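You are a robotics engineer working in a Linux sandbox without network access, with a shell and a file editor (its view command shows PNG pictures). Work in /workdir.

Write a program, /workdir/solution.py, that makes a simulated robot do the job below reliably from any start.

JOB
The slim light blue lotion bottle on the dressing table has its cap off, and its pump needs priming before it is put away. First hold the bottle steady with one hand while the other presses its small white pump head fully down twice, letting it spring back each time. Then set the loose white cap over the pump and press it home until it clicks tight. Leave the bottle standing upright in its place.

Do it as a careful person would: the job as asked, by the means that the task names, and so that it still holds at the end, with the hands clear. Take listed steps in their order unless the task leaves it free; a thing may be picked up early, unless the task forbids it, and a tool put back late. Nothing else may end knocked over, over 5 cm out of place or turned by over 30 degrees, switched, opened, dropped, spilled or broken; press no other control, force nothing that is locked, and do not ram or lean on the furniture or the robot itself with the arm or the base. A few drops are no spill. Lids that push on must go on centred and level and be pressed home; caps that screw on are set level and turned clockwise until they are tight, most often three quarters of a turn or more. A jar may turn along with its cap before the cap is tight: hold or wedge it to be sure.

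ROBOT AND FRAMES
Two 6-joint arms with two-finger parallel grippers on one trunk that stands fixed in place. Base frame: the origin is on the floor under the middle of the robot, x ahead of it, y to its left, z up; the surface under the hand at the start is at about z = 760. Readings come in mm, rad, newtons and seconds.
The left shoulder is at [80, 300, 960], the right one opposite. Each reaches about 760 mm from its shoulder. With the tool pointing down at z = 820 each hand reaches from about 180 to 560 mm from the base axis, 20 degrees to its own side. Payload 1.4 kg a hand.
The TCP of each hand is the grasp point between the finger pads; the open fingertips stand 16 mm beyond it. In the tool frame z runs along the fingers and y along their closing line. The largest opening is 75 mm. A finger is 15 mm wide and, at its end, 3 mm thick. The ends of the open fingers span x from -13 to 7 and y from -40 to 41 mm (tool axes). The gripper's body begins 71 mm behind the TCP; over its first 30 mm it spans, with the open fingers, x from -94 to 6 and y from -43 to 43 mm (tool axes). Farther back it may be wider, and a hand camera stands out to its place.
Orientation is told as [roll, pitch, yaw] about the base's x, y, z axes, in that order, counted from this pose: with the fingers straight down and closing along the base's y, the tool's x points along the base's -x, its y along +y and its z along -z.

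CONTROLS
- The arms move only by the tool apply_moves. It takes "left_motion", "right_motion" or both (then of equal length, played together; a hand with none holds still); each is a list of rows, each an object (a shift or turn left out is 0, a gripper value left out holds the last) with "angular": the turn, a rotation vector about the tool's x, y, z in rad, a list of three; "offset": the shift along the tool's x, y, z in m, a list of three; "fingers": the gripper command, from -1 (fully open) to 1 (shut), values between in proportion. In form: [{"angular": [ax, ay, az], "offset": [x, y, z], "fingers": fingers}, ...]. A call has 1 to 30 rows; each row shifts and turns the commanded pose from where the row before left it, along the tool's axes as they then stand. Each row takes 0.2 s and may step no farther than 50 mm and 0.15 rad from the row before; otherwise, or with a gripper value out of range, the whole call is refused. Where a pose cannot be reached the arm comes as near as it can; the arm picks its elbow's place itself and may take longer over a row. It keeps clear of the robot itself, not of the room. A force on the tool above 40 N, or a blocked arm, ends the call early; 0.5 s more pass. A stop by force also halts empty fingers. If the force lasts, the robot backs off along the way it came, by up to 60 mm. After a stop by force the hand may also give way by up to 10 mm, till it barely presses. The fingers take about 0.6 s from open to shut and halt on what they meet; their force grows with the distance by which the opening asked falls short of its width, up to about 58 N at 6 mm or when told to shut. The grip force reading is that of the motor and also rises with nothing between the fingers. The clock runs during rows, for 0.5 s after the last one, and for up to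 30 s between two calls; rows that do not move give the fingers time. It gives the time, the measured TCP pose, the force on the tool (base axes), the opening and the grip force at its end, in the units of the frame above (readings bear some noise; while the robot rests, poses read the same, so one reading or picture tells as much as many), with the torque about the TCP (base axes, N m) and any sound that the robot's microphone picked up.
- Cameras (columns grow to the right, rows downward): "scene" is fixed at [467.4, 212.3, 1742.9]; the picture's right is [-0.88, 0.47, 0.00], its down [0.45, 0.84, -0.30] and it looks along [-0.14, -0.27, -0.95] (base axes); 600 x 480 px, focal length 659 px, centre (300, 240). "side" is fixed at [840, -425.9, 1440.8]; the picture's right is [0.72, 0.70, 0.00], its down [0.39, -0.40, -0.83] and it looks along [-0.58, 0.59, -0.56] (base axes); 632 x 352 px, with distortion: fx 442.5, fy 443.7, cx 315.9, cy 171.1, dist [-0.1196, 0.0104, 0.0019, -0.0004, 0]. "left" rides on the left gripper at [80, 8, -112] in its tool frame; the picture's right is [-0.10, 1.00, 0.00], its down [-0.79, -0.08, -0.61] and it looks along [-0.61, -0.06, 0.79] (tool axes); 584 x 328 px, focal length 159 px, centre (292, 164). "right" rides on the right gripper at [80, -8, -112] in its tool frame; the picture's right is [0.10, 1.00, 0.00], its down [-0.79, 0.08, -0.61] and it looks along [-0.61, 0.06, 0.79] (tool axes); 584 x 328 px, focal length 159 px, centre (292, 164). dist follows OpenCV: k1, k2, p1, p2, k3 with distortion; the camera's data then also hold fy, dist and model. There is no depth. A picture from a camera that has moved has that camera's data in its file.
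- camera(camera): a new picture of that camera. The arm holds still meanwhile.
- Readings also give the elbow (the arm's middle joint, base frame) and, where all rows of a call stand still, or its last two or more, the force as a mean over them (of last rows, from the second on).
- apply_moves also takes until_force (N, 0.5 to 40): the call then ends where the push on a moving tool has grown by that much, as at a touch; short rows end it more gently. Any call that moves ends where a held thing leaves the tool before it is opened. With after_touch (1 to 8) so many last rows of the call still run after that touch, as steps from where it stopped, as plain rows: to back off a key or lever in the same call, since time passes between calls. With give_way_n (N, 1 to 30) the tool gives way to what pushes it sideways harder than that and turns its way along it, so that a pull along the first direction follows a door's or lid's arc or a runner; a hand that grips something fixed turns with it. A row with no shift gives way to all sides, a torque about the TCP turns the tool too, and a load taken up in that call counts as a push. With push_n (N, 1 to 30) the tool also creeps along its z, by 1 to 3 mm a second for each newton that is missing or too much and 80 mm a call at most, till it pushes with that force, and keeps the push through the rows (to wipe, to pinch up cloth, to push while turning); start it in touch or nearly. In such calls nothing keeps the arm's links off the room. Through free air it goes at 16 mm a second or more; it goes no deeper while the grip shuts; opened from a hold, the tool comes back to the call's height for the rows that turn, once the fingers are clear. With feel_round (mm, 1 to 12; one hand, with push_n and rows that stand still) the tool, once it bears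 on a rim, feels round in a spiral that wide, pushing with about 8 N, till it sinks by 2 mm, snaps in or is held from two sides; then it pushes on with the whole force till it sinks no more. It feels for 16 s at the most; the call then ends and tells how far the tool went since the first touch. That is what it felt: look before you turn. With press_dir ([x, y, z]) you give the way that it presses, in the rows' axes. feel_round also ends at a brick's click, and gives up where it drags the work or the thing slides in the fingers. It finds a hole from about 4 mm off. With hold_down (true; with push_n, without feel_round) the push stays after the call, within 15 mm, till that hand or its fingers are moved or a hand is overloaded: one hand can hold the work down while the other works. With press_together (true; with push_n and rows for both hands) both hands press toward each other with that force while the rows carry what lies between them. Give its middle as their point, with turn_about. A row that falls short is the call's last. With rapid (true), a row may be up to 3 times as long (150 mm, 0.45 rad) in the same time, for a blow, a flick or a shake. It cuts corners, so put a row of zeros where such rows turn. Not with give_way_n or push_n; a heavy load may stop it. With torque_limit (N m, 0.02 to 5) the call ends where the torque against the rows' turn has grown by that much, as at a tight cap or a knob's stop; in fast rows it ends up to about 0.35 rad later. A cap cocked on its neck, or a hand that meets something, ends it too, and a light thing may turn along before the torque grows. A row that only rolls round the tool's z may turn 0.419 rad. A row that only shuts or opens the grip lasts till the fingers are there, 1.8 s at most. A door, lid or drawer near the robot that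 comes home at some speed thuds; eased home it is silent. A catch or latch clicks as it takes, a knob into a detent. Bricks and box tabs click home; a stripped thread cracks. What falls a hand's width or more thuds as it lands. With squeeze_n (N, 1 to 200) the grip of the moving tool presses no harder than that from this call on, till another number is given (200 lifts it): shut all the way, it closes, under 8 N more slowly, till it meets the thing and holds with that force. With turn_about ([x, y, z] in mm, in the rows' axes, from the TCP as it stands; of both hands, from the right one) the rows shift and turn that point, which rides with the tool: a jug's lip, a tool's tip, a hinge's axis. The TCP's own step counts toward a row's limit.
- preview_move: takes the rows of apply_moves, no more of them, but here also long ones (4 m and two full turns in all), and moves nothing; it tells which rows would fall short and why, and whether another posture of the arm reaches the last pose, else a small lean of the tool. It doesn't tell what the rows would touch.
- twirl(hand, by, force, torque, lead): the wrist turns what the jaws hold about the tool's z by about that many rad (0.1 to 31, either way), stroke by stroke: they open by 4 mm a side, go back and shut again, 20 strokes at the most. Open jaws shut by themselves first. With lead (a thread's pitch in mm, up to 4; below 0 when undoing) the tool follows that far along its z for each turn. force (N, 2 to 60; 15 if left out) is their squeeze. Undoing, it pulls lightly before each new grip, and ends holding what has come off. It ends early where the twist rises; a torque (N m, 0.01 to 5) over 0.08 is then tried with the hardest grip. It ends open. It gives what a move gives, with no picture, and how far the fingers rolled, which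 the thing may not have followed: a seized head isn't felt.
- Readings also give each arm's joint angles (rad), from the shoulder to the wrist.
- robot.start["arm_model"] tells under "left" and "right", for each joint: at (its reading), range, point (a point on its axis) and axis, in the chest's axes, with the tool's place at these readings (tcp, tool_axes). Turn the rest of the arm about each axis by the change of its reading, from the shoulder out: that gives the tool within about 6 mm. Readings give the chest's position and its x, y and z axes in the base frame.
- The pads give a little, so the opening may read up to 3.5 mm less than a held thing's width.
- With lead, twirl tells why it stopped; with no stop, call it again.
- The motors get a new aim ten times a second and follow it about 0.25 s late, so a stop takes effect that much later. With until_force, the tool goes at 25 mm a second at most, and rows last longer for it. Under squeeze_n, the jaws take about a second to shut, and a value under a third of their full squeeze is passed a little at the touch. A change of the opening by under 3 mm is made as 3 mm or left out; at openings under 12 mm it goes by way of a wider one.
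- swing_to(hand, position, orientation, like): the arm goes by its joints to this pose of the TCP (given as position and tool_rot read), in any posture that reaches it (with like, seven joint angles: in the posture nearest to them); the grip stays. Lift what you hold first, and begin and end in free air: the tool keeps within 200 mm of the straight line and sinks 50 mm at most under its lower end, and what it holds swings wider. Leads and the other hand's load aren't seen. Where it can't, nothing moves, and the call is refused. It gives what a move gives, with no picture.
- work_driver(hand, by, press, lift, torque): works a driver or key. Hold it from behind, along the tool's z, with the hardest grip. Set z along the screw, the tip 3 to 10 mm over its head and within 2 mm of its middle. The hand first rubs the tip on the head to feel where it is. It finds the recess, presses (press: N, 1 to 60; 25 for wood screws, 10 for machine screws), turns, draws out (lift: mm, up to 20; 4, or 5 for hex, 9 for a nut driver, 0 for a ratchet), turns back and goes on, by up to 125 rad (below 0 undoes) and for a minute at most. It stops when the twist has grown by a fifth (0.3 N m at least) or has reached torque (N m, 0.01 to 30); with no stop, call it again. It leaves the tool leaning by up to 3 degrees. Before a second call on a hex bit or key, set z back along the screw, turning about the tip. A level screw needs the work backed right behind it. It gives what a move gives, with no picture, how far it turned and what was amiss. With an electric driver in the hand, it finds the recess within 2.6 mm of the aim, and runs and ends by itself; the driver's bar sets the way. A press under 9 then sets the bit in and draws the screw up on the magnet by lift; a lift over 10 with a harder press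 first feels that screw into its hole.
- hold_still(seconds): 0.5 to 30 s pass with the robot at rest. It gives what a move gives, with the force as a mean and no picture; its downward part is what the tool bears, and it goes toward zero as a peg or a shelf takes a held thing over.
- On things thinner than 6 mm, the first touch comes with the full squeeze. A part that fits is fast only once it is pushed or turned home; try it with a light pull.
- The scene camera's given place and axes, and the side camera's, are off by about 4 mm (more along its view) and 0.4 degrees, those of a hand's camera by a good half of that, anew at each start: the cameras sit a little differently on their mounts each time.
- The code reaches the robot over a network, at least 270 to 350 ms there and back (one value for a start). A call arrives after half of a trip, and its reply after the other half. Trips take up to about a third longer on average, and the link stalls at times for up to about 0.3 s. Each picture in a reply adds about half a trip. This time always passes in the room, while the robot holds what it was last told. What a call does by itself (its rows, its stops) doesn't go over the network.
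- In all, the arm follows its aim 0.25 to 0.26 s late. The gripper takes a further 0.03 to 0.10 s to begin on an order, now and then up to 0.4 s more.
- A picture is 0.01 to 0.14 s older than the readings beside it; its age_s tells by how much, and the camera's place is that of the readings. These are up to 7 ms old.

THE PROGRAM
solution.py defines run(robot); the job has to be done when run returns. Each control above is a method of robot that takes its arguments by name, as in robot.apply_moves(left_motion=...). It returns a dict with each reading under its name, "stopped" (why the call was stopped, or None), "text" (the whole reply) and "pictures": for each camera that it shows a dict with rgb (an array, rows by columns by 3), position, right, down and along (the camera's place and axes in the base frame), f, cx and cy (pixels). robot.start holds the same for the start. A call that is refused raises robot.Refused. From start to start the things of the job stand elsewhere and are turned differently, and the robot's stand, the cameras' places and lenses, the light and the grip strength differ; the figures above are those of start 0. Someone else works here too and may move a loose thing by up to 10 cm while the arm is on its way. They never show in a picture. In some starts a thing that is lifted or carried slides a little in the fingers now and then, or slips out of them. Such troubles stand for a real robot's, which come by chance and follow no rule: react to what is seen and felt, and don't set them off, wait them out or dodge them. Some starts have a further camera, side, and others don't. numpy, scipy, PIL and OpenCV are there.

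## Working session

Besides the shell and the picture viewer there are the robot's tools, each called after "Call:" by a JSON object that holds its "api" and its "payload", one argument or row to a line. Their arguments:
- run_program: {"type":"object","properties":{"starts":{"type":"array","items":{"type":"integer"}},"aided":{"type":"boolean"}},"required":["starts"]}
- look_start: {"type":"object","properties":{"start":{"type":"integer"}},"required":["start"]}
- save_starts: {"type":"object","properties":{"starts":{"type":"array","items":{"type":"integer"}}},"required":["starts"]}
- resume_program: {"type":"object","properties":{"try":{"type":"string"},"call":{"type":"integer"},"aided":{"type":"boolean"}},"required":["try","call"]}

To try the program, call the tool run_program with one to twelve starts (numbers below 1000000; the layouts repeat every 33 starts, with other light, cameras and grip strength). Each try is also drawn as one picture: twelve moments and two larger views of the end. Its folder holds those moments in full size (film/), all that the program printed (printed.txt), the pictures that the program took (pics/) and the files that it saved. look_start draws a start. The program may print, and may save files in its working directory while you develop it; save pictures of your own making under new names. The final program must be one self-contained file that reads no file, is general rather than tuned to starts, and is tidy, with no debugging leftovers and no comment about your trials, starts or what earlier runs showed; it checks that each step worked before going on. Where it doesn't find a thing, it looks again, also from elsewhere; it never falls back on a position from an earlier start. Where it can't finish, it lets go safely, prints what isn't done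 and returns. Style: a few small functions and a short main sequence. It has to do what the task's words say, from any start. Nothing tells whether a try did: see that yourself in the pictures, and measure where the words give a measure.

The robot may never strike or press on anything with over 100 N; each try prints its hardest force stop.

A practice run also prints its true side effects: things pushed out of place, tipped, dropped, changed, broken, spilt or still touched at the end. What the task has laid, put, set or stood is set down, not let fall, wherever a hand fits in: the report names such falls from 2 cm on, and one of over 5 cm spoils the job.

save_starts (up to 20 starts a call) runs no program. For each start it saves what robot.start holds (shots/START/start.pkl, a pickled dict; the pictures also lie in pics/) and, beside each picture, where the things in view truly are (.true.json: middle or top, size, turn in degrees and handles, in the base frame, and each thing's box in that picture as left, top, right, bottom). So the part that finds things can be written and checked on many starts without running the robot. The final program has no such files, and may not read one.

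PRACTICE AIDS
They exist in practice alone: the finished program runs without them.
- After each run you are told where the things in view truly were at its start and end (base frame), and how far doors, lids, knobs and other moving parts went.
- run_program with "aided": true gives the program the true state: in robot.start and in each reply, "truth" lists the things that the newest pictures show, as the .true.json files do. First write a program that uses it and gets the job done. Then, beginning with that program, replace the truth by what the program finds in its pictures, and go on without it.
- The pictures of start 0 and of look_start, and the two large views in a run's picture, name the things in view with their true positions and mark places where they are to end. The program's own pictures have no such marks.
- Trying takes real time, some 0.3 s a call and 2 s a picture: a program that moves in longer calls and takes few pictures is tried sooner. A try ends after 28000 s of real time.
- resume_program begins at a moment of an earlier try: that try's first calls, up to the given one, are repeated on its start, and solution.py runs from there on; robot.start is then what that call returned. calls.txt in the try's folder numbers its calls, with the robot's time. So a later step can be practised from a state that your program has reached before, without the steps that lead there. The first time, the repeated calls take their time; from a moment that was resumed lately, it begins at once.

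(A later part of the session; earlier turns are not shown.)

View /tmp/z.png

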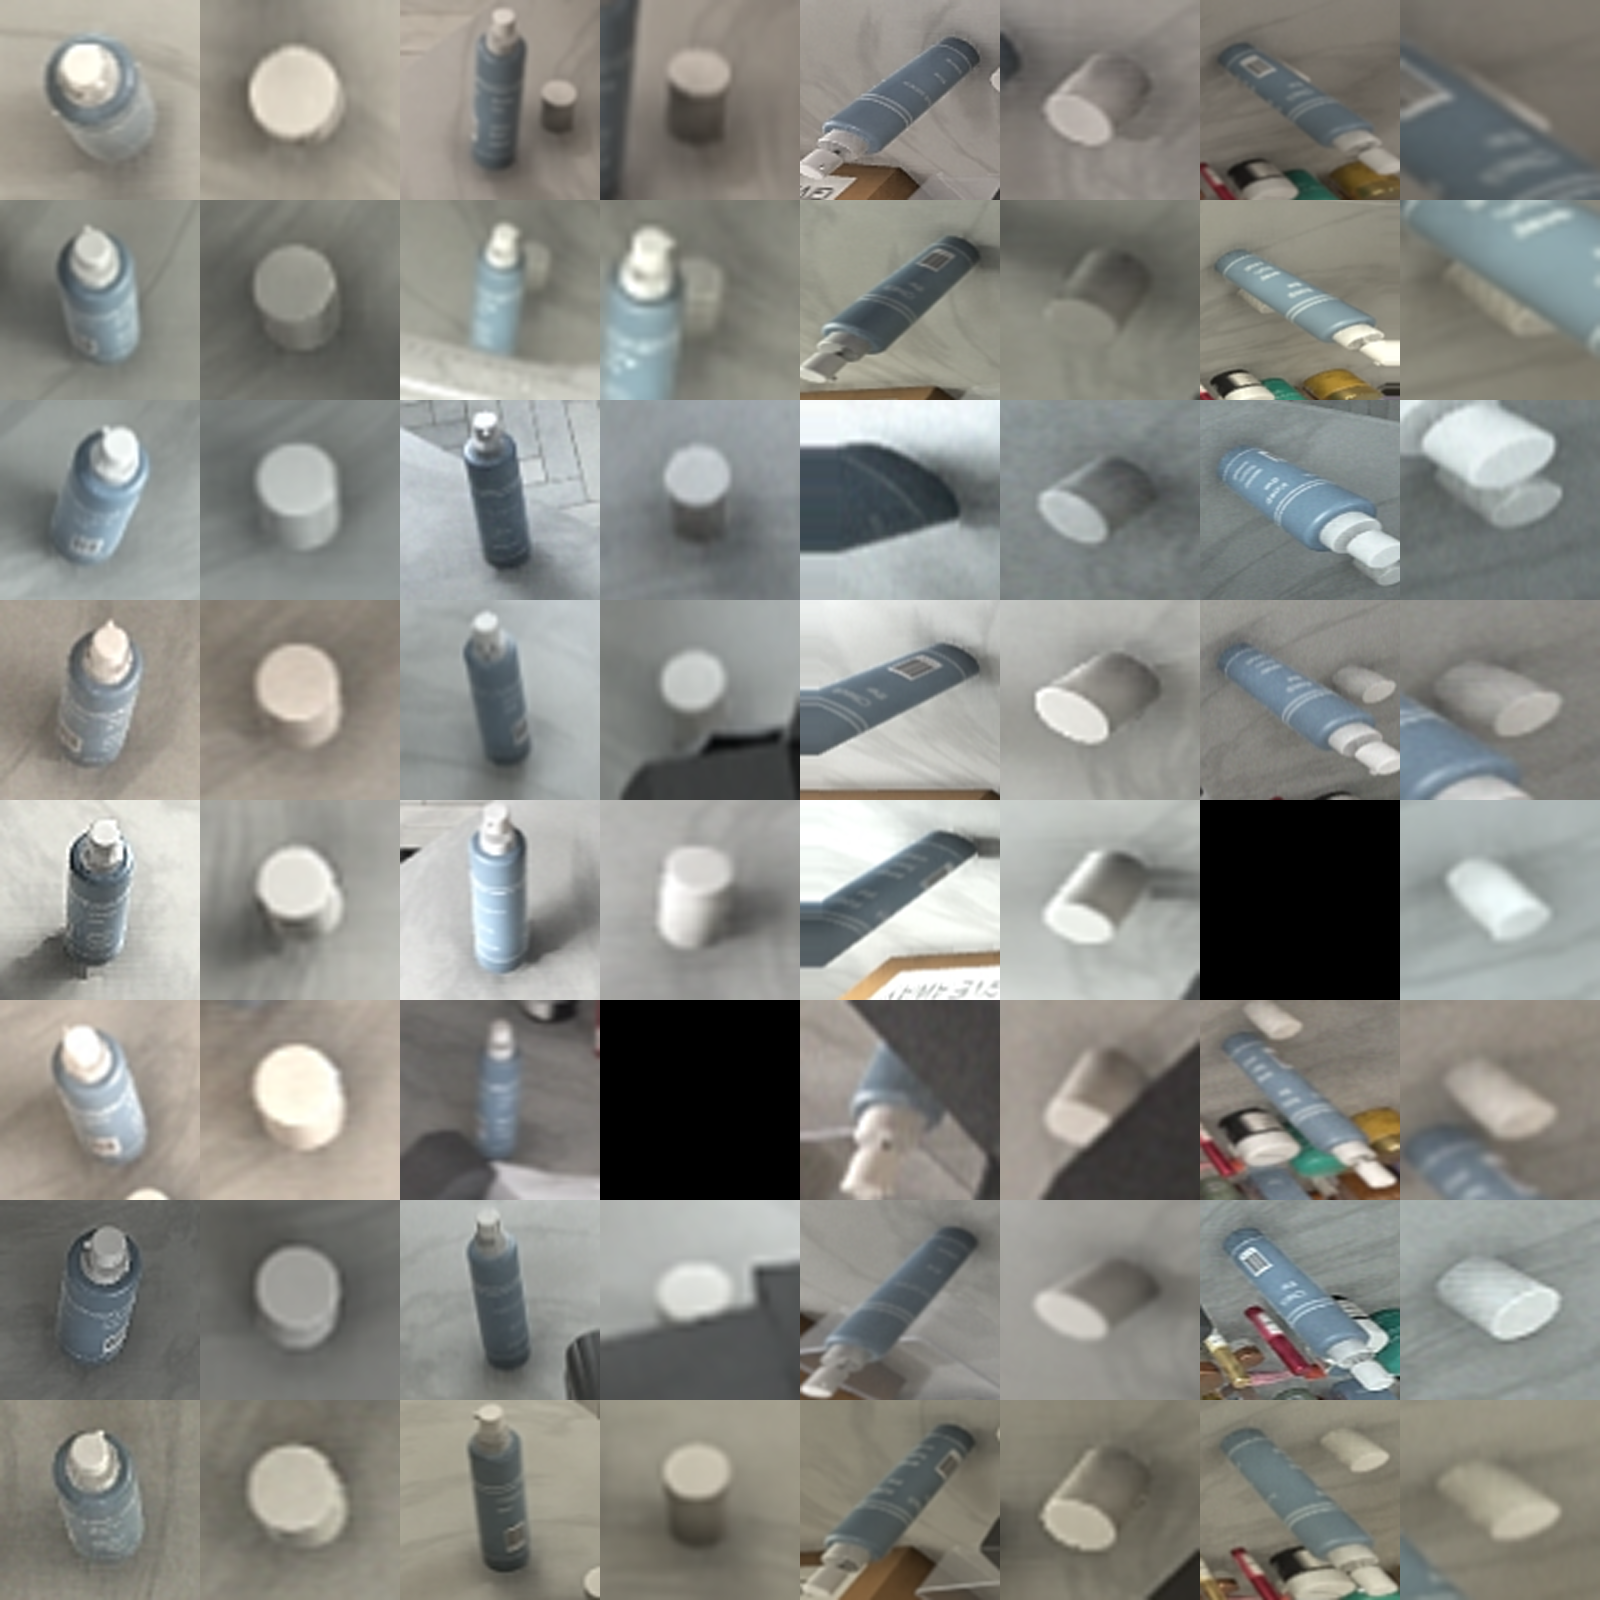

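```bash
cd /workdir; cat > dev/common.py <<'E'
import pickle,json,glob,numpy as np,cv2
from scipy.spatial.transform import Rotation as Rot
from scipy.optimize import least_squares
def load(s):
    d=pickle.load(open(f'/workdir/shots/{s}/start.pkl','rb'))
    d['true']={c:json.load(open(f'/workdir/shots/{s}/pics/000_{c}.true.json'))['things'] for c in d['pictures']}
    return d
def truth(d,name):
    for c in d['true']:
        for t in d['true'][c]:
            if t['name']==name: return t
def fk(m,q):
    R=np.eye(3);p=np.zeros(3)
    for i in range(7):
        a=np.array(m['axis'][i],float)
        if not a.any(): continue
        Ri=Rot.from_rotvec(a/np.linalg.norm(a)*(q[i]-m['at'][i])).as_matrix()
        c=np.array(m['point'][i])
        p=p+R@(c-Ri@c);R=R@Ri
    return R@np.array(m['tcp'])+p+[0,0,960],R@np.array(m['tool_axes']).T
def toolR(az,th):
    return Rot.from_euler('xyz',[0,-th,az]).as_matrix()@np.diag([-1,1,-1.])
def ik(m,p,R):
    idx=[0,1,3,4,5,6];q0=np.array(m['at']);rg=np.array(m['range'])[idx]
    def f(x):
        q=q0.copy();q[idx]=x;pp,RR=fk(m,q)
        return np.r_[pp-p,200*Rot.from_matrix(RR@R.T).as_rotvec()]
    r=least_squares(f,q0[idx],bounds=(rg[:,0],rg[:,1]))
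    return r.x,np.linalg.norm(r.fun)
E
cat > dev/reach.py <<'E'
from common import *
np.set_printoptions(precision=2,suppress=True,linewidth=200)
d=load(0);M=d['arm_model']
for b in [(601,32),(591,119),(563,-151),(526,-175),(477,45),(364,-109),(363,76)]:
    print(b)
    for hand,sy in (('left',300),('right',-300)):
        az=np.arctan2(b[1]-sy,b[0]-60)
        for z,ths in ((930,(0,15,30,45,60)),(840,(60,70,80)),(778,(0,15,30,45))):
            out=[]
            for th in ths:
                for da in (0,20,40):
                    q,e=ik(M[hand],np.r_[b,z],toolR(az-np.sign(sy)*np.radians(da),np.radians(th)))
                    out.append(f'{th}/{da}:{e:.0f}')
            print('  ',hand,round(np.degrees(az)),z,' '.join(out))
E
cd dev; python3 reach.py
cat > camerr.py <<'E'
from common import *
import itertools
np.set_printoptions(precision=2,suppress=True,linewidth=200)
for s in range(10):
    d=load(s)
    for c in ('left','right','scene'):
        P=d['pictures'][c];R=np.array([P['right'],P['down'],P['along']]);H,W=P['rgb'].shape[:2]
        T=[t for t in d['true'][c] if 'box' in t and 'size' in t and t['box'][0]>0 and t['box'][1]>0 and t['box'][2]<W-1 and t['box'][3]<H-1 and abs(t['size'][0]-t['size'][1])<3]
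        def f(x):
            RR=R@Rot.from_rotvec(x[:3]).as_matrix().T;o=[]
            for t in T:
                a=np.linspace(0,2*np.pi,32);r=t['size'][0]/2
                X=np.vstack([np.c_[t['centre'][0]+r*np.cos(a),t['centre'][1]+r*np.sin(a),0*a+z] for z in t['foot_top_z']])
                Y=(X-P['position']-x[3:])@RR.T;u=Y[:,:2]/Y[:,2:]*P['f']+[P['cx'],P['cy']]
                o+=list(np.r_[u.min(0),u.max(0)]-t['box'])
            return np.r_[o,x[3:]/6]
        r=least_squares(f,np.zeros(6),loss='soft_l1')
        print(s,c,len(T),np.degrees(r.x[:3]),r.x[3:],np.median(abs(r.fun)).round(2))
E
python3 camerr.py
```

```text
(601, 32)
   left -26 930 0/0:96 0/20:94 0/40:89 15/0:56 15/20:56 15/40:58 30/0:15 30/20:18 30/40:27 45/0:0 45/20:0 45/40:0 60/0:0 60/20:0 60/40:0
   left -26 840 60/0:0 60/20:0 60/40:0 70/0:0 70/20:0 70/40:0 80/0:0 80/20:0 80/40:0
   left -26 778 0/0:73 0/20:71 0/40:67 15/0:32 15/20:33 15/40:35 30/0:0 30/20:0 30/40:5 45/0:0 45/20:0 45/40:0
   right 32 930 0/0:114 0/20:113 0/40:108 15/0:74 15/20:75 15/40:77 30/0:33 30/20:37 30/40:45 45/0:0 45/20:0 45/40:14 60/0:0 60/20:0 60/40:0
   right 32 840 60/0:0 60/20:0 60/40:0 70/0:0 70/20:0 70/40:0 80/0:0 80/20:0 80/40:0
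   right 32 778 0/0:92 0/20:91 0/40:86 15/0:52 15/20:53 15/40:55 30/0:12 30/20:15 30/40:24 45/0:0 45/20:0 45/40:0
(591, 119)
   left -19 930 0/0:70 0/20:69 0/40:64 15/0:30 15/20:31 15/40:33 30/0:0 30/20:0 30/40:3 45/0:0 45/20:0 45/40:0 60/0:0 60/20:0 60/40:0
   left -19 840 60/0:0 60/20:0 60/40:0 70/0:0 70/20:0 70/40:0 80/0:0 80/20:0 80/40:0
   left -19 778 0/0:46 0/20:44 0/40:40 15/0:6 15/20:6 15/40:8 30/0:0 30/20:0 30/40:0 45/0:0 45/20:0 45/40:0
   right 38 930 0/0:139 0/20:138 0/40:133 15/0:99 15/20:100 15/40:102 30/0:59 30/20:62 30/40:70 45/0:19 45/20:24 45/40:39 60/0:0 60/20:0 60/40:9
   right 38 840 60/0:0 60/20:0 60/40:0 70/0:0 70/20:0 70/40:0 80/0:0 80/20:0 80/40:0
   right 38 778 0/0:119 0/20:117 0/40:113 15/0:79 15/20:80 15/40:81 30/0:39 30/20:42 30/40:51 45/0:1 45/20:7 45/40:23
(563, -151)
   left -42 930 0/0:139 0/20:137 0/40:132 15/0:98 15/20:99 15/40:101 30/0:58 30/20:61 30/40:70 45/0:18 45/20:24 45/40:39 60/0:0 60/20:0 60/40:9
   left -42 840 60/0:0 60/20:0 60/40:0 70/0:0 70/20:0 70/40:0 80/0:0 80/20:0 80/40:0
   left -42 778 0/0:118 0/20:117 0/40:112 15/0:78 15/20:79 15/40:81 30/0:39 30/20:42 30/40:51 45/0:1 45/20:6 45/40:22
   right 17 930 0/0:48 0/20:47 0/40:42 15/0:9 15/20:10 15/40:12 30/0:0 30/20:0 30/40:0 45/0:0 45/20:0 45/40:0 60/0:0 60/20:0 60/40:0
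   right 17 840 60/0:0 60/20:0 60/40:0 70/0:0 70/20:0 70/40:0 80/0:0 80/20:0 80/40:0
   right 17 778 0/0:23 0/20:21 0/40:17 15/0:0 15/20:0 15/40:0 30/0:0 30/20:0 30/40:0 45/0:0 45/20:0 45/40:0
(526, -175)
   left -46 930 0/0:133 0/20:131 0/40:126 15/0:92 15/20:93 15/40:95 30/0:52 30/20:55 30/40:64 45/0:12 45/20:17 45/40:33 60/0:0 60/20:0 60/40:3
   left -46 840 60/0:0 60/20:0 60/40:0 70/0:0 70/20:0 70/40:0 80/0:0 80/20:0 80/40:0
   left -46 778 0/0:112 0/20:110 0/40:106 15/0:72 15/20:72 15/40:74 30/0:32 30/20:35 30/40:44 45/0:0 45/20:0 45/40:15
   right 15 930 0/0:24 0/20:23 0/40:19 15/0:0 15/20:0 15/40:0 30/0:0 30/20:0 30/40:0 45/0:0 45/20:0 45/40:0 60/0:0 60/20:0 60/40:0
   right 15 840 60/0:0 60/20:0 60/40:0 70/0:0 70/20:0 70/40:0 80/0:0 80/20:0 80/40:0
   right 15 778 0/0:0 0/20:0 0/40:0 15/0:0 15/20:0 15/40:0 30/0:0 30/20:0 30/40:0 45/0:0 45/20:0 45/40:0
(477, 45)
   left -31 930 0/0:28 0/20:26 0/40:22 15/0:0 15/20:0 15/40:0 30/0:0 30/20:0 30/40:0 45/0:0 45/20:0 45/40:0 60/0:0 60/20:0 60/40:0
   left -31 840 60/0:0 60/20:0 60/40:0 70/0:0 70/20:0 70/40:0 80/0:0 80/20:0 80/40:0
   left -31 778 0/0:0 0/20:0 0/40:0 15/0:0 15/20:0 15/40:0 30/0:0 30/20:0 30/40:0 45/0:0 45/20:0 45/40:0
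   right 40 930 0/0:58 0/20:57 0/40:52 15/0:19 15/20:19 15/40:22 30/0:0 30/20:0 30/40:0 45/0:0 45/20:0 45/40:0 60/0:0 60/20:0 60/40:0
   right 40 840 60/0:0 60/20:0 60/40:0 70/0:0 70/20:0 70/40:0 80/0:0 80/20:0 80/40:0
   right 40 778 0/0:33 0/20:32 0/40:27 15/0:0 15/20:0 15/40:0 30/0:0 30/20:0 30/40:0 45/0:0 45/20:0 45/40:0
(364, -109)
   left -53 930 0/0:40 0/20:38 0/40:34 15/0:0 15/20:1 15/40:3 30/0:0 30/20:0 30/40:0 45/0:0 45/20:0 45/40:0 60/0:0 60/20:0 60/40:0
   left -53 840 60/0:0 60/20:0 60/40:0 70/0:0 70/20:0 70/40:0 80/0:0 80/20:0 80/40:0
   left -53 778 0/0:13 0/20:12 0/40:7 15/0:0 15/20:0 15/40:0 30/0:0 30/20:0 30/40:0 45/0:0 45/20:0 45/40:0
   right 32 930 0/0:0 0/20:0 0/40:0 15/0:0 15/20:0 15/40:0 30/0:0 30/20:0 30/40:0 45/0:0 45/20:0 45/40:0 60/0:0 60/20:0 60/40:0
   right 32 840 60/0:0 60/20:0 60/40:0 70/0:0 70/20:0 70/40:0 80/0:16 80/20:8 80/40:0
   right 32 778 0/0:0 0/20:0 0/40:0 15/0:0 15/20:0 15/40:0 30/0:0 30/20:0 30/40:0 45/0:0 45/20:0 45/40:0
(363, 76)
   left -36 930 0/0:0 0/20:0 0/40:0 15/0:0 15/20:0 15/40:0 30/0:0 30/20:0 30/40:0 45/0:0 45/20:0 45/40:0 60/0:0 60/20:0 60/40:0
   left -36 840 60/0:0 60/20:0 60/40:0 70/0:0 70/20:0 70/40:0 80/0:12 80/20:5 80/40:0
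   left -36 778 0/0:0 0/20:0 0/40:0 15/0:0 15/20:0 15/40:0 30/0:0 30/20:0 30/40:0 45/0:0 45/20:0 45/40:0
   right 51 930 0/0:25 0/20:23 0/40:19 15/0:0 15/20:0 15/40:0 30/0:0 30/20:0 30/40:0 45/0:0 45/20:0 45/40:0 60/0:0 60/20:0 60/40:0
   right 51 840 60/0:0 60/20:0 60/40:0 70/0:0 70/20:0 70/40:0 80/0:0 80/20:0 80/40:0
   right 51 778 0/0:0 0/20:0 0/40:0 15/0:0 15/20:0 15/40:0 30/0:0 30/20:0 30/40:0 45/0:0 45/20:0 45/40:0
0 left 6 [-3.41 -1.8   4.24] [-5.65  4.59  4.17] 1.34
0 right 14 [-0.11  2.52  1.  ] [ 0.38 -8.78 15.09] 0.84
0 scene 3 [0.03 0.24 0.  ] [-0.1  -1.63  6.45] 0.27
1 left 5 [ 1.62 -2.52 -0.86] [-6.16  4.28  8.24] 0.92
1 right 14 [-0.07  1.04 -0.8 ] [-4.3  -8.6  12.49] 0.72
1 scene 12 [ 0.08  0.48 -0.24] [2.25 0.21 7.92] 0.65
2 left 8 [-3.19 -4.63  4.87] [-21.62  -9.84  -2.56] 1.19
2 right 12 [-0.57 -0.25  3.1 ] [-3.19 -9.37 15.86] 0.92
2 scene 14 [-0.32  0.12  0.12] [-0.77 -0.65  6.29] 0.88
3 left 8 [ 2.53 -1.41  5.37] [-12.68 -27.29   0.51] 1.37
3 right 11 [-0.48  4.16  0.04] [ 3.77 -9.55 20.47] 0.95
3 scene 14 [ 0.19  0.06 -0.18] [2.66 2.58 6.81] 0.64
4 left 4 [ 1.79 -4.57  1.59] [-17.6   -3.36 -11.45] 1.91
4 right 12 [2.74 0.1  2.66] [ -4.07 -13.63   1.32] 0.63
4 scene 10 [ 0.64  0.78 -0.19] [ 2.36 -2.42  5.57] 0.9
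5 left 3 [ 1.84 -1.39 -0.82] [-8.1   0.47  2.72] 0.45
5 right 12 [0.86 2.65 1.39] [-1.16 -9.2  10.1 ] 0.7
5 scene 14 [-0.32  0.38 -0.44] [1.81 3.15 3.91] 0.67
6 left 4 [ 1.97 -0.74 -1.06] [-7.52 -1.25  2.34] 0.39
6 right 14 [ 1.02 -1.93 -1.86] [-11.82  -6.94   7.18] 1.05
6 scene 11 [-0.    0.19 -0.1 ] [ 2.26  1.54 11.41] 0.72
7 left 9 [ 1.47 -4.7   0.37] [-16.46  -4.69  -9.14] 1.25
7 right 10 [-0.56  1.59  1.46] [-2.5  -7.17  6.22] 0.81
7 scene 7 [-0.2   0.07  0.07] [ 3.14 -0.04  7.08] 0.62
8 left 9 [ 2.18 -3.95  2.84] [-24.11 -13.62  -8.12] 1.21
8 right 11 [ 1.65  1.43 -0.61] [ -6.34 -11.45  12.58] 1.03
8 scene 13 [-0.13  0.01 -0.03] [-0.63  3.48  6.05] 0.52
9 left 9 [ 1.52 -0.67 -4.97] [-10.72  -0.21  -6.26] 1.35
9 right 11 [-2.95 -0.34  1.81] [-9.48 -2.6   8.55] 0.94
9 scene 12 [ 0.29 -0.37 -0.02] [-1.36  1.62  8.26] 0.95
```

```bash
cd /workdir; cat > dev/lib0.py <<'E'
import numpy as np, cv2, pickle
from scipy.spatial.transform import Rotation as Rot
np.set_printoptions(precision=1,suppress=True,linewidth=200)
R0=np.diag([-1.,1,-1])
def toolR(az,th): return Rot.from_euler('xyz',[0,-th,az]).as_matrix()@R0
def pose(r,h): return np.array(r[h+'_position'],float),Rot.from_euler('xyz',r[h+'_tool_rot']).as_matrix()@R0
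class Arm:
    def __init__(s,robot,h):
        s.robot=robot;s.h=h;s.p,s.R=pose(robot.start,h);s.last=robot.start
    def rows(s,p,R,step=30,ang=0.12):
        rv=Rot.from_matrix(s.R.T@R).as_rotvec()
        n=int(max(1,np.ceil(np.linalg.norm(p-s.p)/step),np.ceil(np.linalg.norm(rv)/ang)))
        out=[];Rk=s.R
        for k in range(n):
            out.append({'offset':list(Rk.T@(p-s.p)/n/1000),'angular':list(rv/n)})
            Rk=Rk@Rot.from_rotvec(rv/n).as_matrix()
        return out
    def go(s,p,R=None,step=30,fingers=None,still=0,**k):
        p=np.array(p,float);R=s.R if R is None else R
        rows=s.rows(p,R,step)+[{} for _ in range(still)]
        if fingers is not None: rows[0]['fingers']=fingers
        r=s.robot.apply_moves(**{s.h+'_motion':rows},**k);s.p,s.R=p,R;s.last=r
        s.show(r);return r
    def show(s,r):
        mp,mR=pose(r,s.h)
        print(s.h,'t',r['t'],'cmd',s.p,'err',mp-s.p,'rot',np.degrees(Rot.from_matrix(mR@s.R.T).as_rotvec()),'F',r[s.h+'_wrist_force'],'w',r[s.h+'_width'],r[s.h+'_grip_force'],r['stopped'],list(r['pictures']))
def tr(r,n): return [t for t in r['truth'] if t['name']==n][0]
E
cat dev/lib0.py - > solution.py <<'E'
def run(robot):
    print(robot.start.keys()); print(str(robot.start['truth'])[:600])
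    L=Arm(robot,'left');R=Arm(robot,'right')
    b=np.array([477,45,760.])
    az=np.radians(45);u=np.array([np.cos(az),np.sin(az),0])
    R.go(R.p+[0,0,60]);print(R.last['text'])
    R.go(R.p,still=2);R.go(R.p,still=2)
    R.go(b-u*120+[0,0,160],toolR(az,np.radians(70)))
    for c in ('right','scene','side'): r=robot.camera(camera=c)
    print(r['text'],r.keys())
    R.go(b-u*70+[0,0,100])
    for c in ('right','scene','side','left'): robot.camera(camera=c)
    az=np.radians(-40);v=np.array([np.cos(az),np.sin(az),0])
    L.go(L.p+[0,0,60])
    L.go(b-v*30+[0,0,190],toolR(az,np.radians(50)),fingers=1)
    for c in ('right','scene','side','left'): robot.camera(camera=c)
    for i in range(6): L.go(L.p+[1,0,0])
    for i in range(6): L.go(L.p+[0,1,0])
    for i in range(6): L.go(L.p+[0,0,1])
    for i in range(6): L.go(L.p+[0,0,-1])
    print(robot.preview_move(left_motion=L.rows(b+[0,0,135],L.R))['text'])
    print(robot.preview_move(right_motion=R.rows(L.p,R.R))['text'])
E
```

```text
(no output)
```

Call:
{"api": "run_program", "payload": {
  "starts": [0],
  "aided": true
}}

```text
start 0: the program ran to its end; ended at 43 s after 44 calls; force stops 0; side effects: none; picture: runs/003_start0/film.png
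truly, at the start (base frame, mm): face lotion bottle middle [477.0, 45.0, 818.0], turned -167.0 degrees; face lotion bottle pump middle [477.0, 45.0, 886.0], slid to -0.0 (shut 0.0, open 4.0); face lotion bottle cap middle [490.0, 100.0, 775.0], turned -90.0 degrees; expired clay mask jar lid middle [690.0, 240.0, 798.0], turned -90.0 degrees; honey cream jar lid middle [675.0, 415.0, 797.0], turned -75.0 degrees; expired clay mask jar middle [690.0, 240.0, 781.0], turned -90.0 degrees; honey cream jar middle [675.0, 415.0, 780.0], turned -75.0 degrees; aloe cream jar lid middle [710.0, 330.0, 803.0], turned -15.0 degrees; aloe cream jar middle [710.0, 330.0, 782.0], turned -15.0 degrees; lip balm stick cap middle [690.0, 160.0, 816.0], turned -90.0 degrees; lip balm stick middle [690.0, 160.0, 792.0], turned -90.0 degrees; shea butter jar lid middle [728.0, 389.0, 795.0], turned -16.0 degrees; shea butter jar middle [728.0, 389.0, 779.0], turned -16.0 degrees; give-away box middle [750.0, -270.0, 805.0], turned -92.0 degrees; enzyme mask jar lid middle [752.0, 294.0, 783.0], turned 5.0 degrees; lip balm stick cap middle [710.0, 110.0, 816.0], turned -70.0 degrees
truly, at the end (base frame, mm): face lotion bottle middle [477.0, 45.0, 818.0], turned -167.0 degrees; face lotion bottle pump middle [477.0, 45.0, 886.0], slid to -0.0 (shut 0.0, open 4.0); face lotion bottle cap middle [490.0, 100.0, 775.0], turned -90.0 degrees; lip balm stick cap middle [690.0, 160.0, 816.0], turned -90.0 degrees; lip balm stick cap middle [710.0, 110.0, 816.0], turned -70.0 degrees; lip balm stick middle [690.0, 160.0, 792.0], turned -90.0 degrees; lip balm stick middle [710.0, 110.0, 792.0], turned -70.0 degrees; square bin middle [740.0, -30.0, 787.0], turned -87.0 degrees; expired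 clay mask jar lid middle [690.0, 240.0, 798.0], turned -90.0 degrees; expired clay mask jar middle [690.0, 240.0, 781.0], turned -90.0 degrees; cooling gel jar lid middle [767.0, 107.0, 798.0], turned -22.0 degrees; cooling gel jar middle [767.0, 107.0, 780.0], turned -22.0 degrees; lip salve pot lid middle [755.0, 180.0, 777.0], turned -60.0 degrees; lip salve pot middle [755.0, 180.0, 769.0], turned -60.0 degrees; travel bottle cap middle [820.0, 120.0, 835.0], turned -90.0 degrees; aloe cream jar lid middle [710.0, 330.0, 803.0], turned -15.0 degrees
truly, parts that move: face lotion bottle pump slides from 0 (shut) to 4 (open) mm: -0 at the start, -0 to -0 on the way, -0 at the end
-0.1, 1.7] w 0.0 43.2 None []
left t 21.8 cmd [458.   64.3 950. ] err [-0.6  1.3  3.6] rot [ 0.1 -0.2  0.5] F [-1.2, 1.0, 0.4] w 0.0 43.2 None []
left t 22.9 cmd [459.   64.3 950. ] err [-1.   1.7  1.6] rot [ 0.2 -0.2  0.4] F [-2.2, 0.4, 1.2] w 0.0 43.3 None []
left t 23.9 cmd [460.   64.3 950. ] err [-1.8  1.9  1.3] rot [ 0.3 -0.1  0.4] F [-2.3, 1.0, 0.0] w 0.0 43.5 None []
left t 24.9 cmd [460.   65.3 950. ] err [-1.8  0.8  1.3] rot [ 0.2 -0.2  0.4] F [-1.8, 1.1, 0.8] w 0.0 43.5 None []
left t 25.9 cmd [460.   66.3 950. ] err [-1.4  0.5  1.6] rot [ 0.2 -0.2  0.4] F [-3.5, 1.2, -0.1] w 0.0 43.6 None []
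left t 26.9 cmd [460.   67.3 950. ] err [-1.1  0.   1.6] rot [ 0.2 -0.2  0.4] F [-1.4, 0.1, 0.1] w 0.0 43.8 None []
left t 28.0 cmd [460.   68.3 950. ] err [-0.8 -0.3  1.6] rot [ 0.1 -0.1  0.3] F [1.5, -1.5, 1.5] w 0.0 43.3 None []
left t 29.0 cmd [460.   69.3 950. ] err [-0.3 -0.5  1.4] rot [ 0.1 -0.1  0.3] F [-1.2, -0.5, 0.3] w 0.0 44.1 None []
left t 30.0 cmd [460.   70.3 950. ] err [ 0.3 -0.5  1.5] rot [ 0.1 -0.1  0.3] F [-0.3, -0.9, 0.2] w 0.0 43.3 None []
left t 31.0 cmd [460.   70.3 951. ] err [ 0.3 -0.5  0.4] rot [ 0.1 -0.1  0.3] F [-0.2, 0.0, 0.4] w 0.0 43.4 None []
left t 32.0 cmd [460.   70.3 952. ] err [ 0.4 -0.1 -0.4] rot [ 0.1 -0.1  0.3] F [-1.1, 0.6, -0.7] w 0.0 43.6 None []
left t 33.1 cmd [460.   70.3 953. ] err [ 0.5  0.  -1.5] rot [ 0.1 -0.1  0.3] F [-1.1, -0.2, -0.3] w 0.0 43.2 None []
left t 34.1 cmd [460.   70.3 954. ] err [ 0.2  0.  -2.3] rot [ 0.2 -0.   0.3] F [-1.6, 0.7, -0.7] w 0.0 43.2 None []
left t 35.1 cmd [460.   70.3 955. ] err [-0.2  0.2 -3.4] rot [0.3 0.2 0.4] F [-4.2, 1.9, -2.1] w 0.0 43.1 None []
left t 36.1 cmd [460.   70.3 956. ] err [-0.3  0.3 -3.8] rot [0.3 0.2 0.4] F [-1.9, -0.3, -2.2] w 0.0 42.9 None []
left t 37.1 cmd [460.   70.3 955. ] err [-0.2  0.3 -2.9] rot [0.3 0.2 0.4] F [-0.7, 0.4, -0.9] w 0.0 43.9 None []
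left t 38.2 cmd [460.   70.3 954. ] err [-0.2  0.3 -1.8] rot [0.3 0.2 0.4] F [-0.9, -0.1, -1.5] w 0.0 42.8 None []
left t 39.2 cmd [460.   70.3 953. ] err [-0.2  0.3 -0.8] rot [0.3 0.2 0.4] F [-1.4, -0.8, -0.7] w 0.0 43.7 None []
left t 40.2 cmd [460.   70.3 952. ] err [-0.2  0.3  0.2] rot [0.3 0.2 0.4] F [-0.5, -1.1, 1.4] w 0.0 43.1 None []
left t 41.2 cmd [460.   70.3 951. ] err [-0.1  0.2  0.9] rot [0.2 0.1 0.4] F [-0.6, -1.1, 0.5] w 0.0 43.1 None []
left t 42.2 cmd [460.   70.3 950. ] err [0.2 0.1 2. ] rot [0.1 0.  0.4] F [2.1, -0.5, 2.2] w 0.0 43.2 None []
every row is in reach
every row is in reach
```

```bash
cd /workdir; ls runs/003_start0 runs/003_start0/pics; grep -v '^left t [234]' runs/003_start0/printed.txt | cut -c1-400 | head -90; head -8 runs/003_start0/calls.txt | cut -c1-200
```

```text
runs/003_start0:
calls.txt
film
film.png
pics
printed.txt
solution.py

runs/003_start0/pics:
000_left.json
000_left.png
000_right.json
000_right.png
000_scene.json
000_scene.png
000_side.json
000_side.png
006_right.json
006_right.png
007_scene.json
007_scene.png
008_side.json
008_side.png
010_right.json
010_right.png
011_scene.json
011_scene.png
012_side.json
012_side.png
013_left.json
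013_left.png
017_right.json
017_right.png
018_scene.json
018_scene.png
019_side.json
019_side.png
020_left.json
020_left.png
dict_keys(['stopped', 'text', 't', 'left_position', 'left_tool_rot', 'left_wrist_force', 'left_ft_torque', 'left_width', 'left_grip_force', 'left_joint angles', 'left_elbow', 'right_position', 'right_tool_rot', 'right_wrist_force', 'right_ft_torque', 'right_width', 'right_grip_force', 'right_joint angles', 'right_elbow', 'chest position', 'chest axes', 'truth', 'pictures', 'arm_model'])
[{'name': 'face lotion bottle', 'centre': [477.0, 45.0, 818.0], 'size': [34.0, 34.0, 116.0], 'yaw': -167.0, 'tilt': 0, 'foot_top_z': [760.0, 876.0]}, {'name': 'face lotion bottle pump', 'centre': [477.0, 45.0, 886.0], 'handles': [[477.0, 45.0, 893.0]], 'moves': 'slides', 'axis': [0.0, 0.0, -1.0], 'now': -0.0, 'shut_open': [0.0, 4.0]}, {'name': 'face lotion bottle cap', 'centre': [490.0, 100.0, 775
right t 1.1 cmd [ 399.1 -299.2  944.4] err [-1.8  0.1 -4.7] rot [-0.   0.8  0.1] F [-0.2, 1.1, -2.6] w 75.0 0.1 None []
t: 1.1
left_position: [396.5, 300.8, 884.9]
left_tool_rot: [-0.009, 0.002, 0.002]
left_wrist_force: [0.0, -0.2, -0.2]
left_ft_torque: [-0.03, -0.02, -0.01]
left_width: 75.0
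left_grip_force: 0.2
left_joint angles: [-0.005, 0.468, 0.0, 1.627, 1.049, 1.562, -0.005]
left_elbow: [199.0, 301.0, 1196.1]
right_position: [397.3, -299.1, 939.7]
right_tool_rot: [-0.007, 0.007, 0.011]
right_wrist_force: [-0.2, 1.1, -2.6]
right_ft_torque: [0.01, -0.03, 0.03]
right_width: 75.0
right_grip_force: 0.1
right_joint angles: [0.007, 0.436, 0.0, 1.452, 1.258, 1.578, -0.005]
right_elbow: [191.0, -298.9, 1199.0]
right joints allow a turn about the tool's z of: [2.094, -2.094]
chest position: [0.1, 0.1, 959.9]
chest axes: [[1.0, 0.0, 0.0], [0.0, 1.0, 0.0], [0.0, 0.0, 1.0]]
right t 2.5 cmd [ 399.1 -299.2  944.4] err [-2.   0.  -4.5] rot [-0.   0.8  0.1] F [-0.6, 0.6, -2.6] w 75.0 0.2 None []
right t 3.9 cmd [ 399.1 -299.2  944.4] err [-1.9  0.  -4.4] rot [-0.   0.8  0.1] F [0.1, 0.9, -1.5] w 75.0 0.1 None []
right t 7.2 cmd [392.1 -39.9 920. ] err [ 3.1 -2.7  3.2] rot [ 0.   0.  -0.7] F [-0.1, -0.5, 2.6] w 75.0 0.0 None []
taken dict_keys(['stopped', 'text', 'taken', 'truth', 'pictures'])
right t 10.0 cmd [427.5  -4.5 860. ] err [-1.4 -2.5  0.4] rot [-0.2  0.1  0.1] F [-3.5, -1.9, 2.0] w 75.0 0.0 None []
left t 13.1 cmd [396.5 300.6 944.9] err [-0.5  0.  -4.4] rot [-0.1  0.8  0. ] F [0.8, -0.2, -2.1] w 75.0 0.1 None []
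left t 15.9 cmd [454.   64.3 950. ] err [2.1 1.1 6. ] rot [ 0.  -0.3  0.5] F [1.8, -0.7, 2.1] w 0.0 43.2 None []
left t 18.8 cmd [455.   64.3 950. ] err [0.8 0.9 5.4] rot [ 0.1 -0.2  0.4] F [-1.5, 1.4, 1.6] w 0.0 43.2 None []
left t 19.8 cmd [456.   64.3 950. ] err [0.9 0.5 4.6] rot [ 0.1 -0.3  0.4] F [3.0, -1.0, 1.3] w 0.0 43.4 None []
every row is in reach
every row is in reach
1 1.1 s apply_moves
2 2.5 s apply_moves
3 3.9 s apply_moves
4 7.2 s apply_moves
5 7.5 s camera
6 7.9 s camera
7 8.4 s camera
8 10.0 s apply_moves
```

View /workdir/runs/003_start0/film.png

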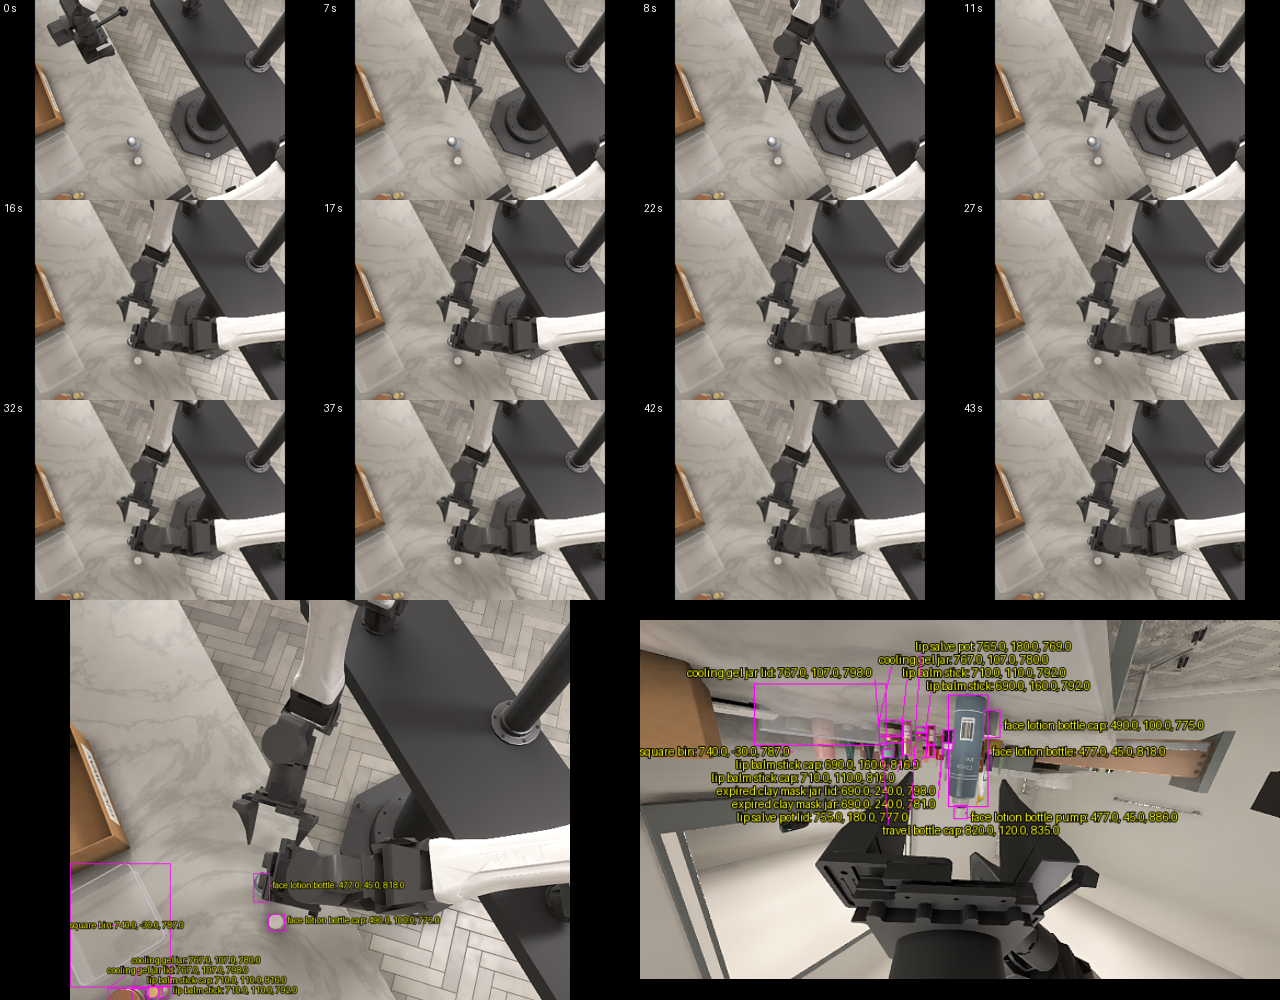

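```bash
cd /workdir; cat > dev/mont.py <<'E'
import sys,cv2,numpy as np,glob,os
# usage: mont.py out cols scale files... ; hand pictures are turned upright
out,cols,sc=sys.argv[1],int(sys.argv[2]),float(sys.argv[3]);ims=[]
for f in sys.argv[4:]:
    crop=None
    if ':' in f: f,c=f.split(':');crop=list(map(int,c.split(',')))
    im=cv2.imread(f)
    if crop: im=im[crop[1]:crop[3],crop[0]:crop[2]]
    if 'left' in os.path.basename(f) or 'right' in os.path.basename(f): im=im[::-1,::-1]
    im=cv2.resize(im,None,fx=sc,fy=sc,interpolation=cv2.INTER_CUBIC)
    cv2.putText(im,os.path.basename(f)[:-4],(3,14),0,0.5,(0,255,255),1);ims.append(im)
H=max(i.shape[0] for i in ims);W=max(i.shape[1] for i in ims)
M=np.zeros((H*((len(ims)+cols-1)//cols),W*cols,3),np.uint8)
for k,i in enumerate(ims): M[k//cols*H:k//cols*H+i.shape[0],k%cols*W:k%cols*W+i.shape[1]]=i
cv2.imwrite(out,M)
E
P=runs/003_start0/pics; python3 dev/mont.py /tmp/a.png 2 2.6 $P/019_side.png:150,80,450,330 $P/017_right.png:150,40,450,290 $P/020_left.png:150,20,450,270 $P/006_right.png:150,20,450,270
```

```text
(no output)
```

View /tmp/a.png

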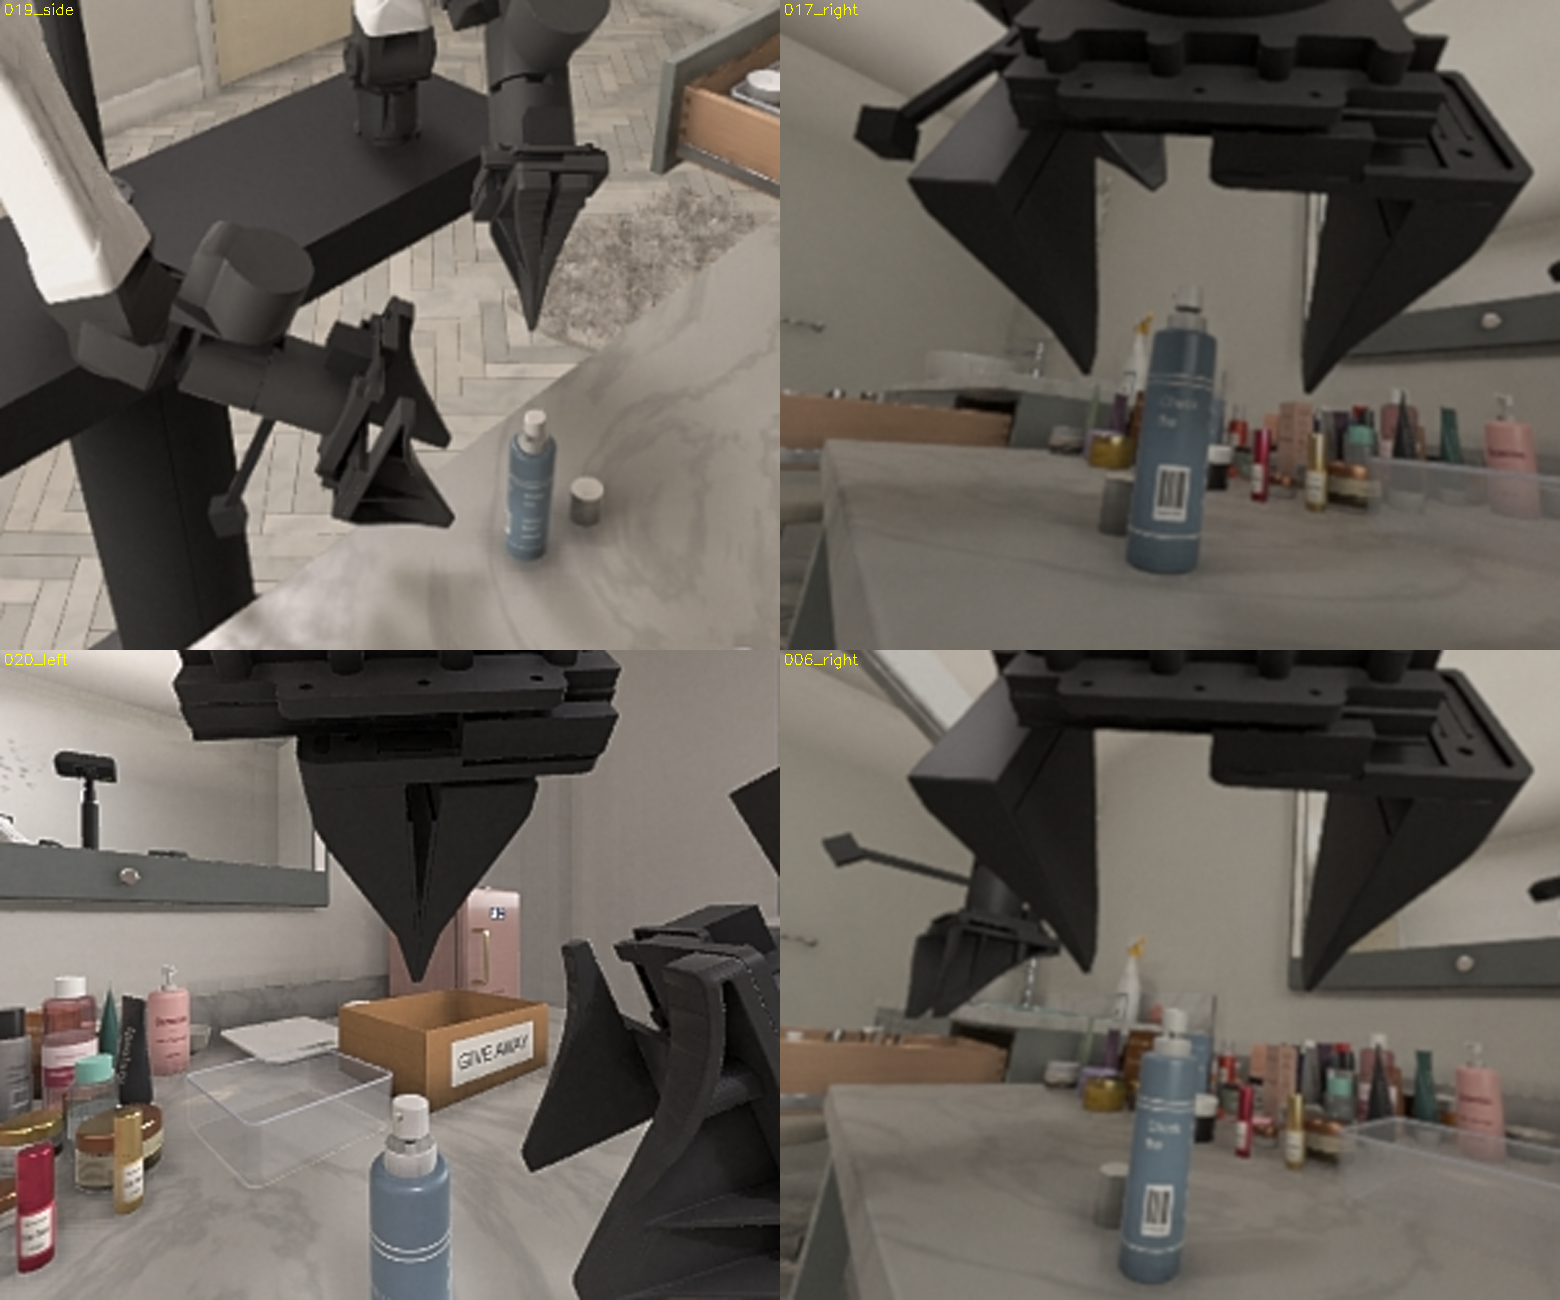

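```bash
cd /workdir; cat dev/lib0.py - > solution.py <<'E'
def run(robot):
    A={h:Arm(robot,h) for h in ('left','right')}
    b=np.r_[tr(robot.start,'face lotion bottle')['centre'][:2],760.];c=np.r_[tr(robot.start,'face lotion bottle cap')['centre'][:2],760.]
    log=[]
    def shot(h,tag):
        r=robot.camera(camera=h);log.append(dict(tag=tag,hand=h,pic=r['pictures'][h],read={k:v for k,v in A[h].last.items() if k not in('pictures','text')},b=b,c=c))
    for h,sy in (('right',-300),('left',300)):
        a=A[h];home=a.p+[-60,0,100];Rh=a.R
        a.go(home)
        az=np.arctan2(b[1]-sy,b[0]-60);u=np.array([np.cos(az),np.sin(az),0])
        a.go(b-u*90+[0,0,190],toolR(az,np.radians(50)));shot(h,'far')
        if h=='right':
            a.go(b-u*90+[0,0,115],toolR(az,np.radians(68)));shot(h,'hold')
            a.go(b-u*90+[0,0,190],toolR(az,np.radians(50)))
        else:
            a.go(b+[0,0,175]);shot(h,'over')
            a.go(b+u*60+[0,0,160]);shot(h,'close')
            a.go(b+[0,0,210])
            az=np.arctan2(c[1]-sy,c[0]-60);u=np.array([np.cos(az),np.sin(az),0])
            a.go(c-u*60+[0,0,200],toolR(az,np.radians(40)));shot(h,'capfar')
            if np.linalg.norm(b-c)>110:
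                a.go(c-u*50+[0,0,80]);shot(h,'cap')
                a.go(c-u*0+[0,0,55]);shot(h,'capnear')
                a.go(c-u*60+[0,0,200])
        a.go(home,Rh)
    pickle.dump(log,open('log.pkl','wb'))
E
```

```text
(no output)
```

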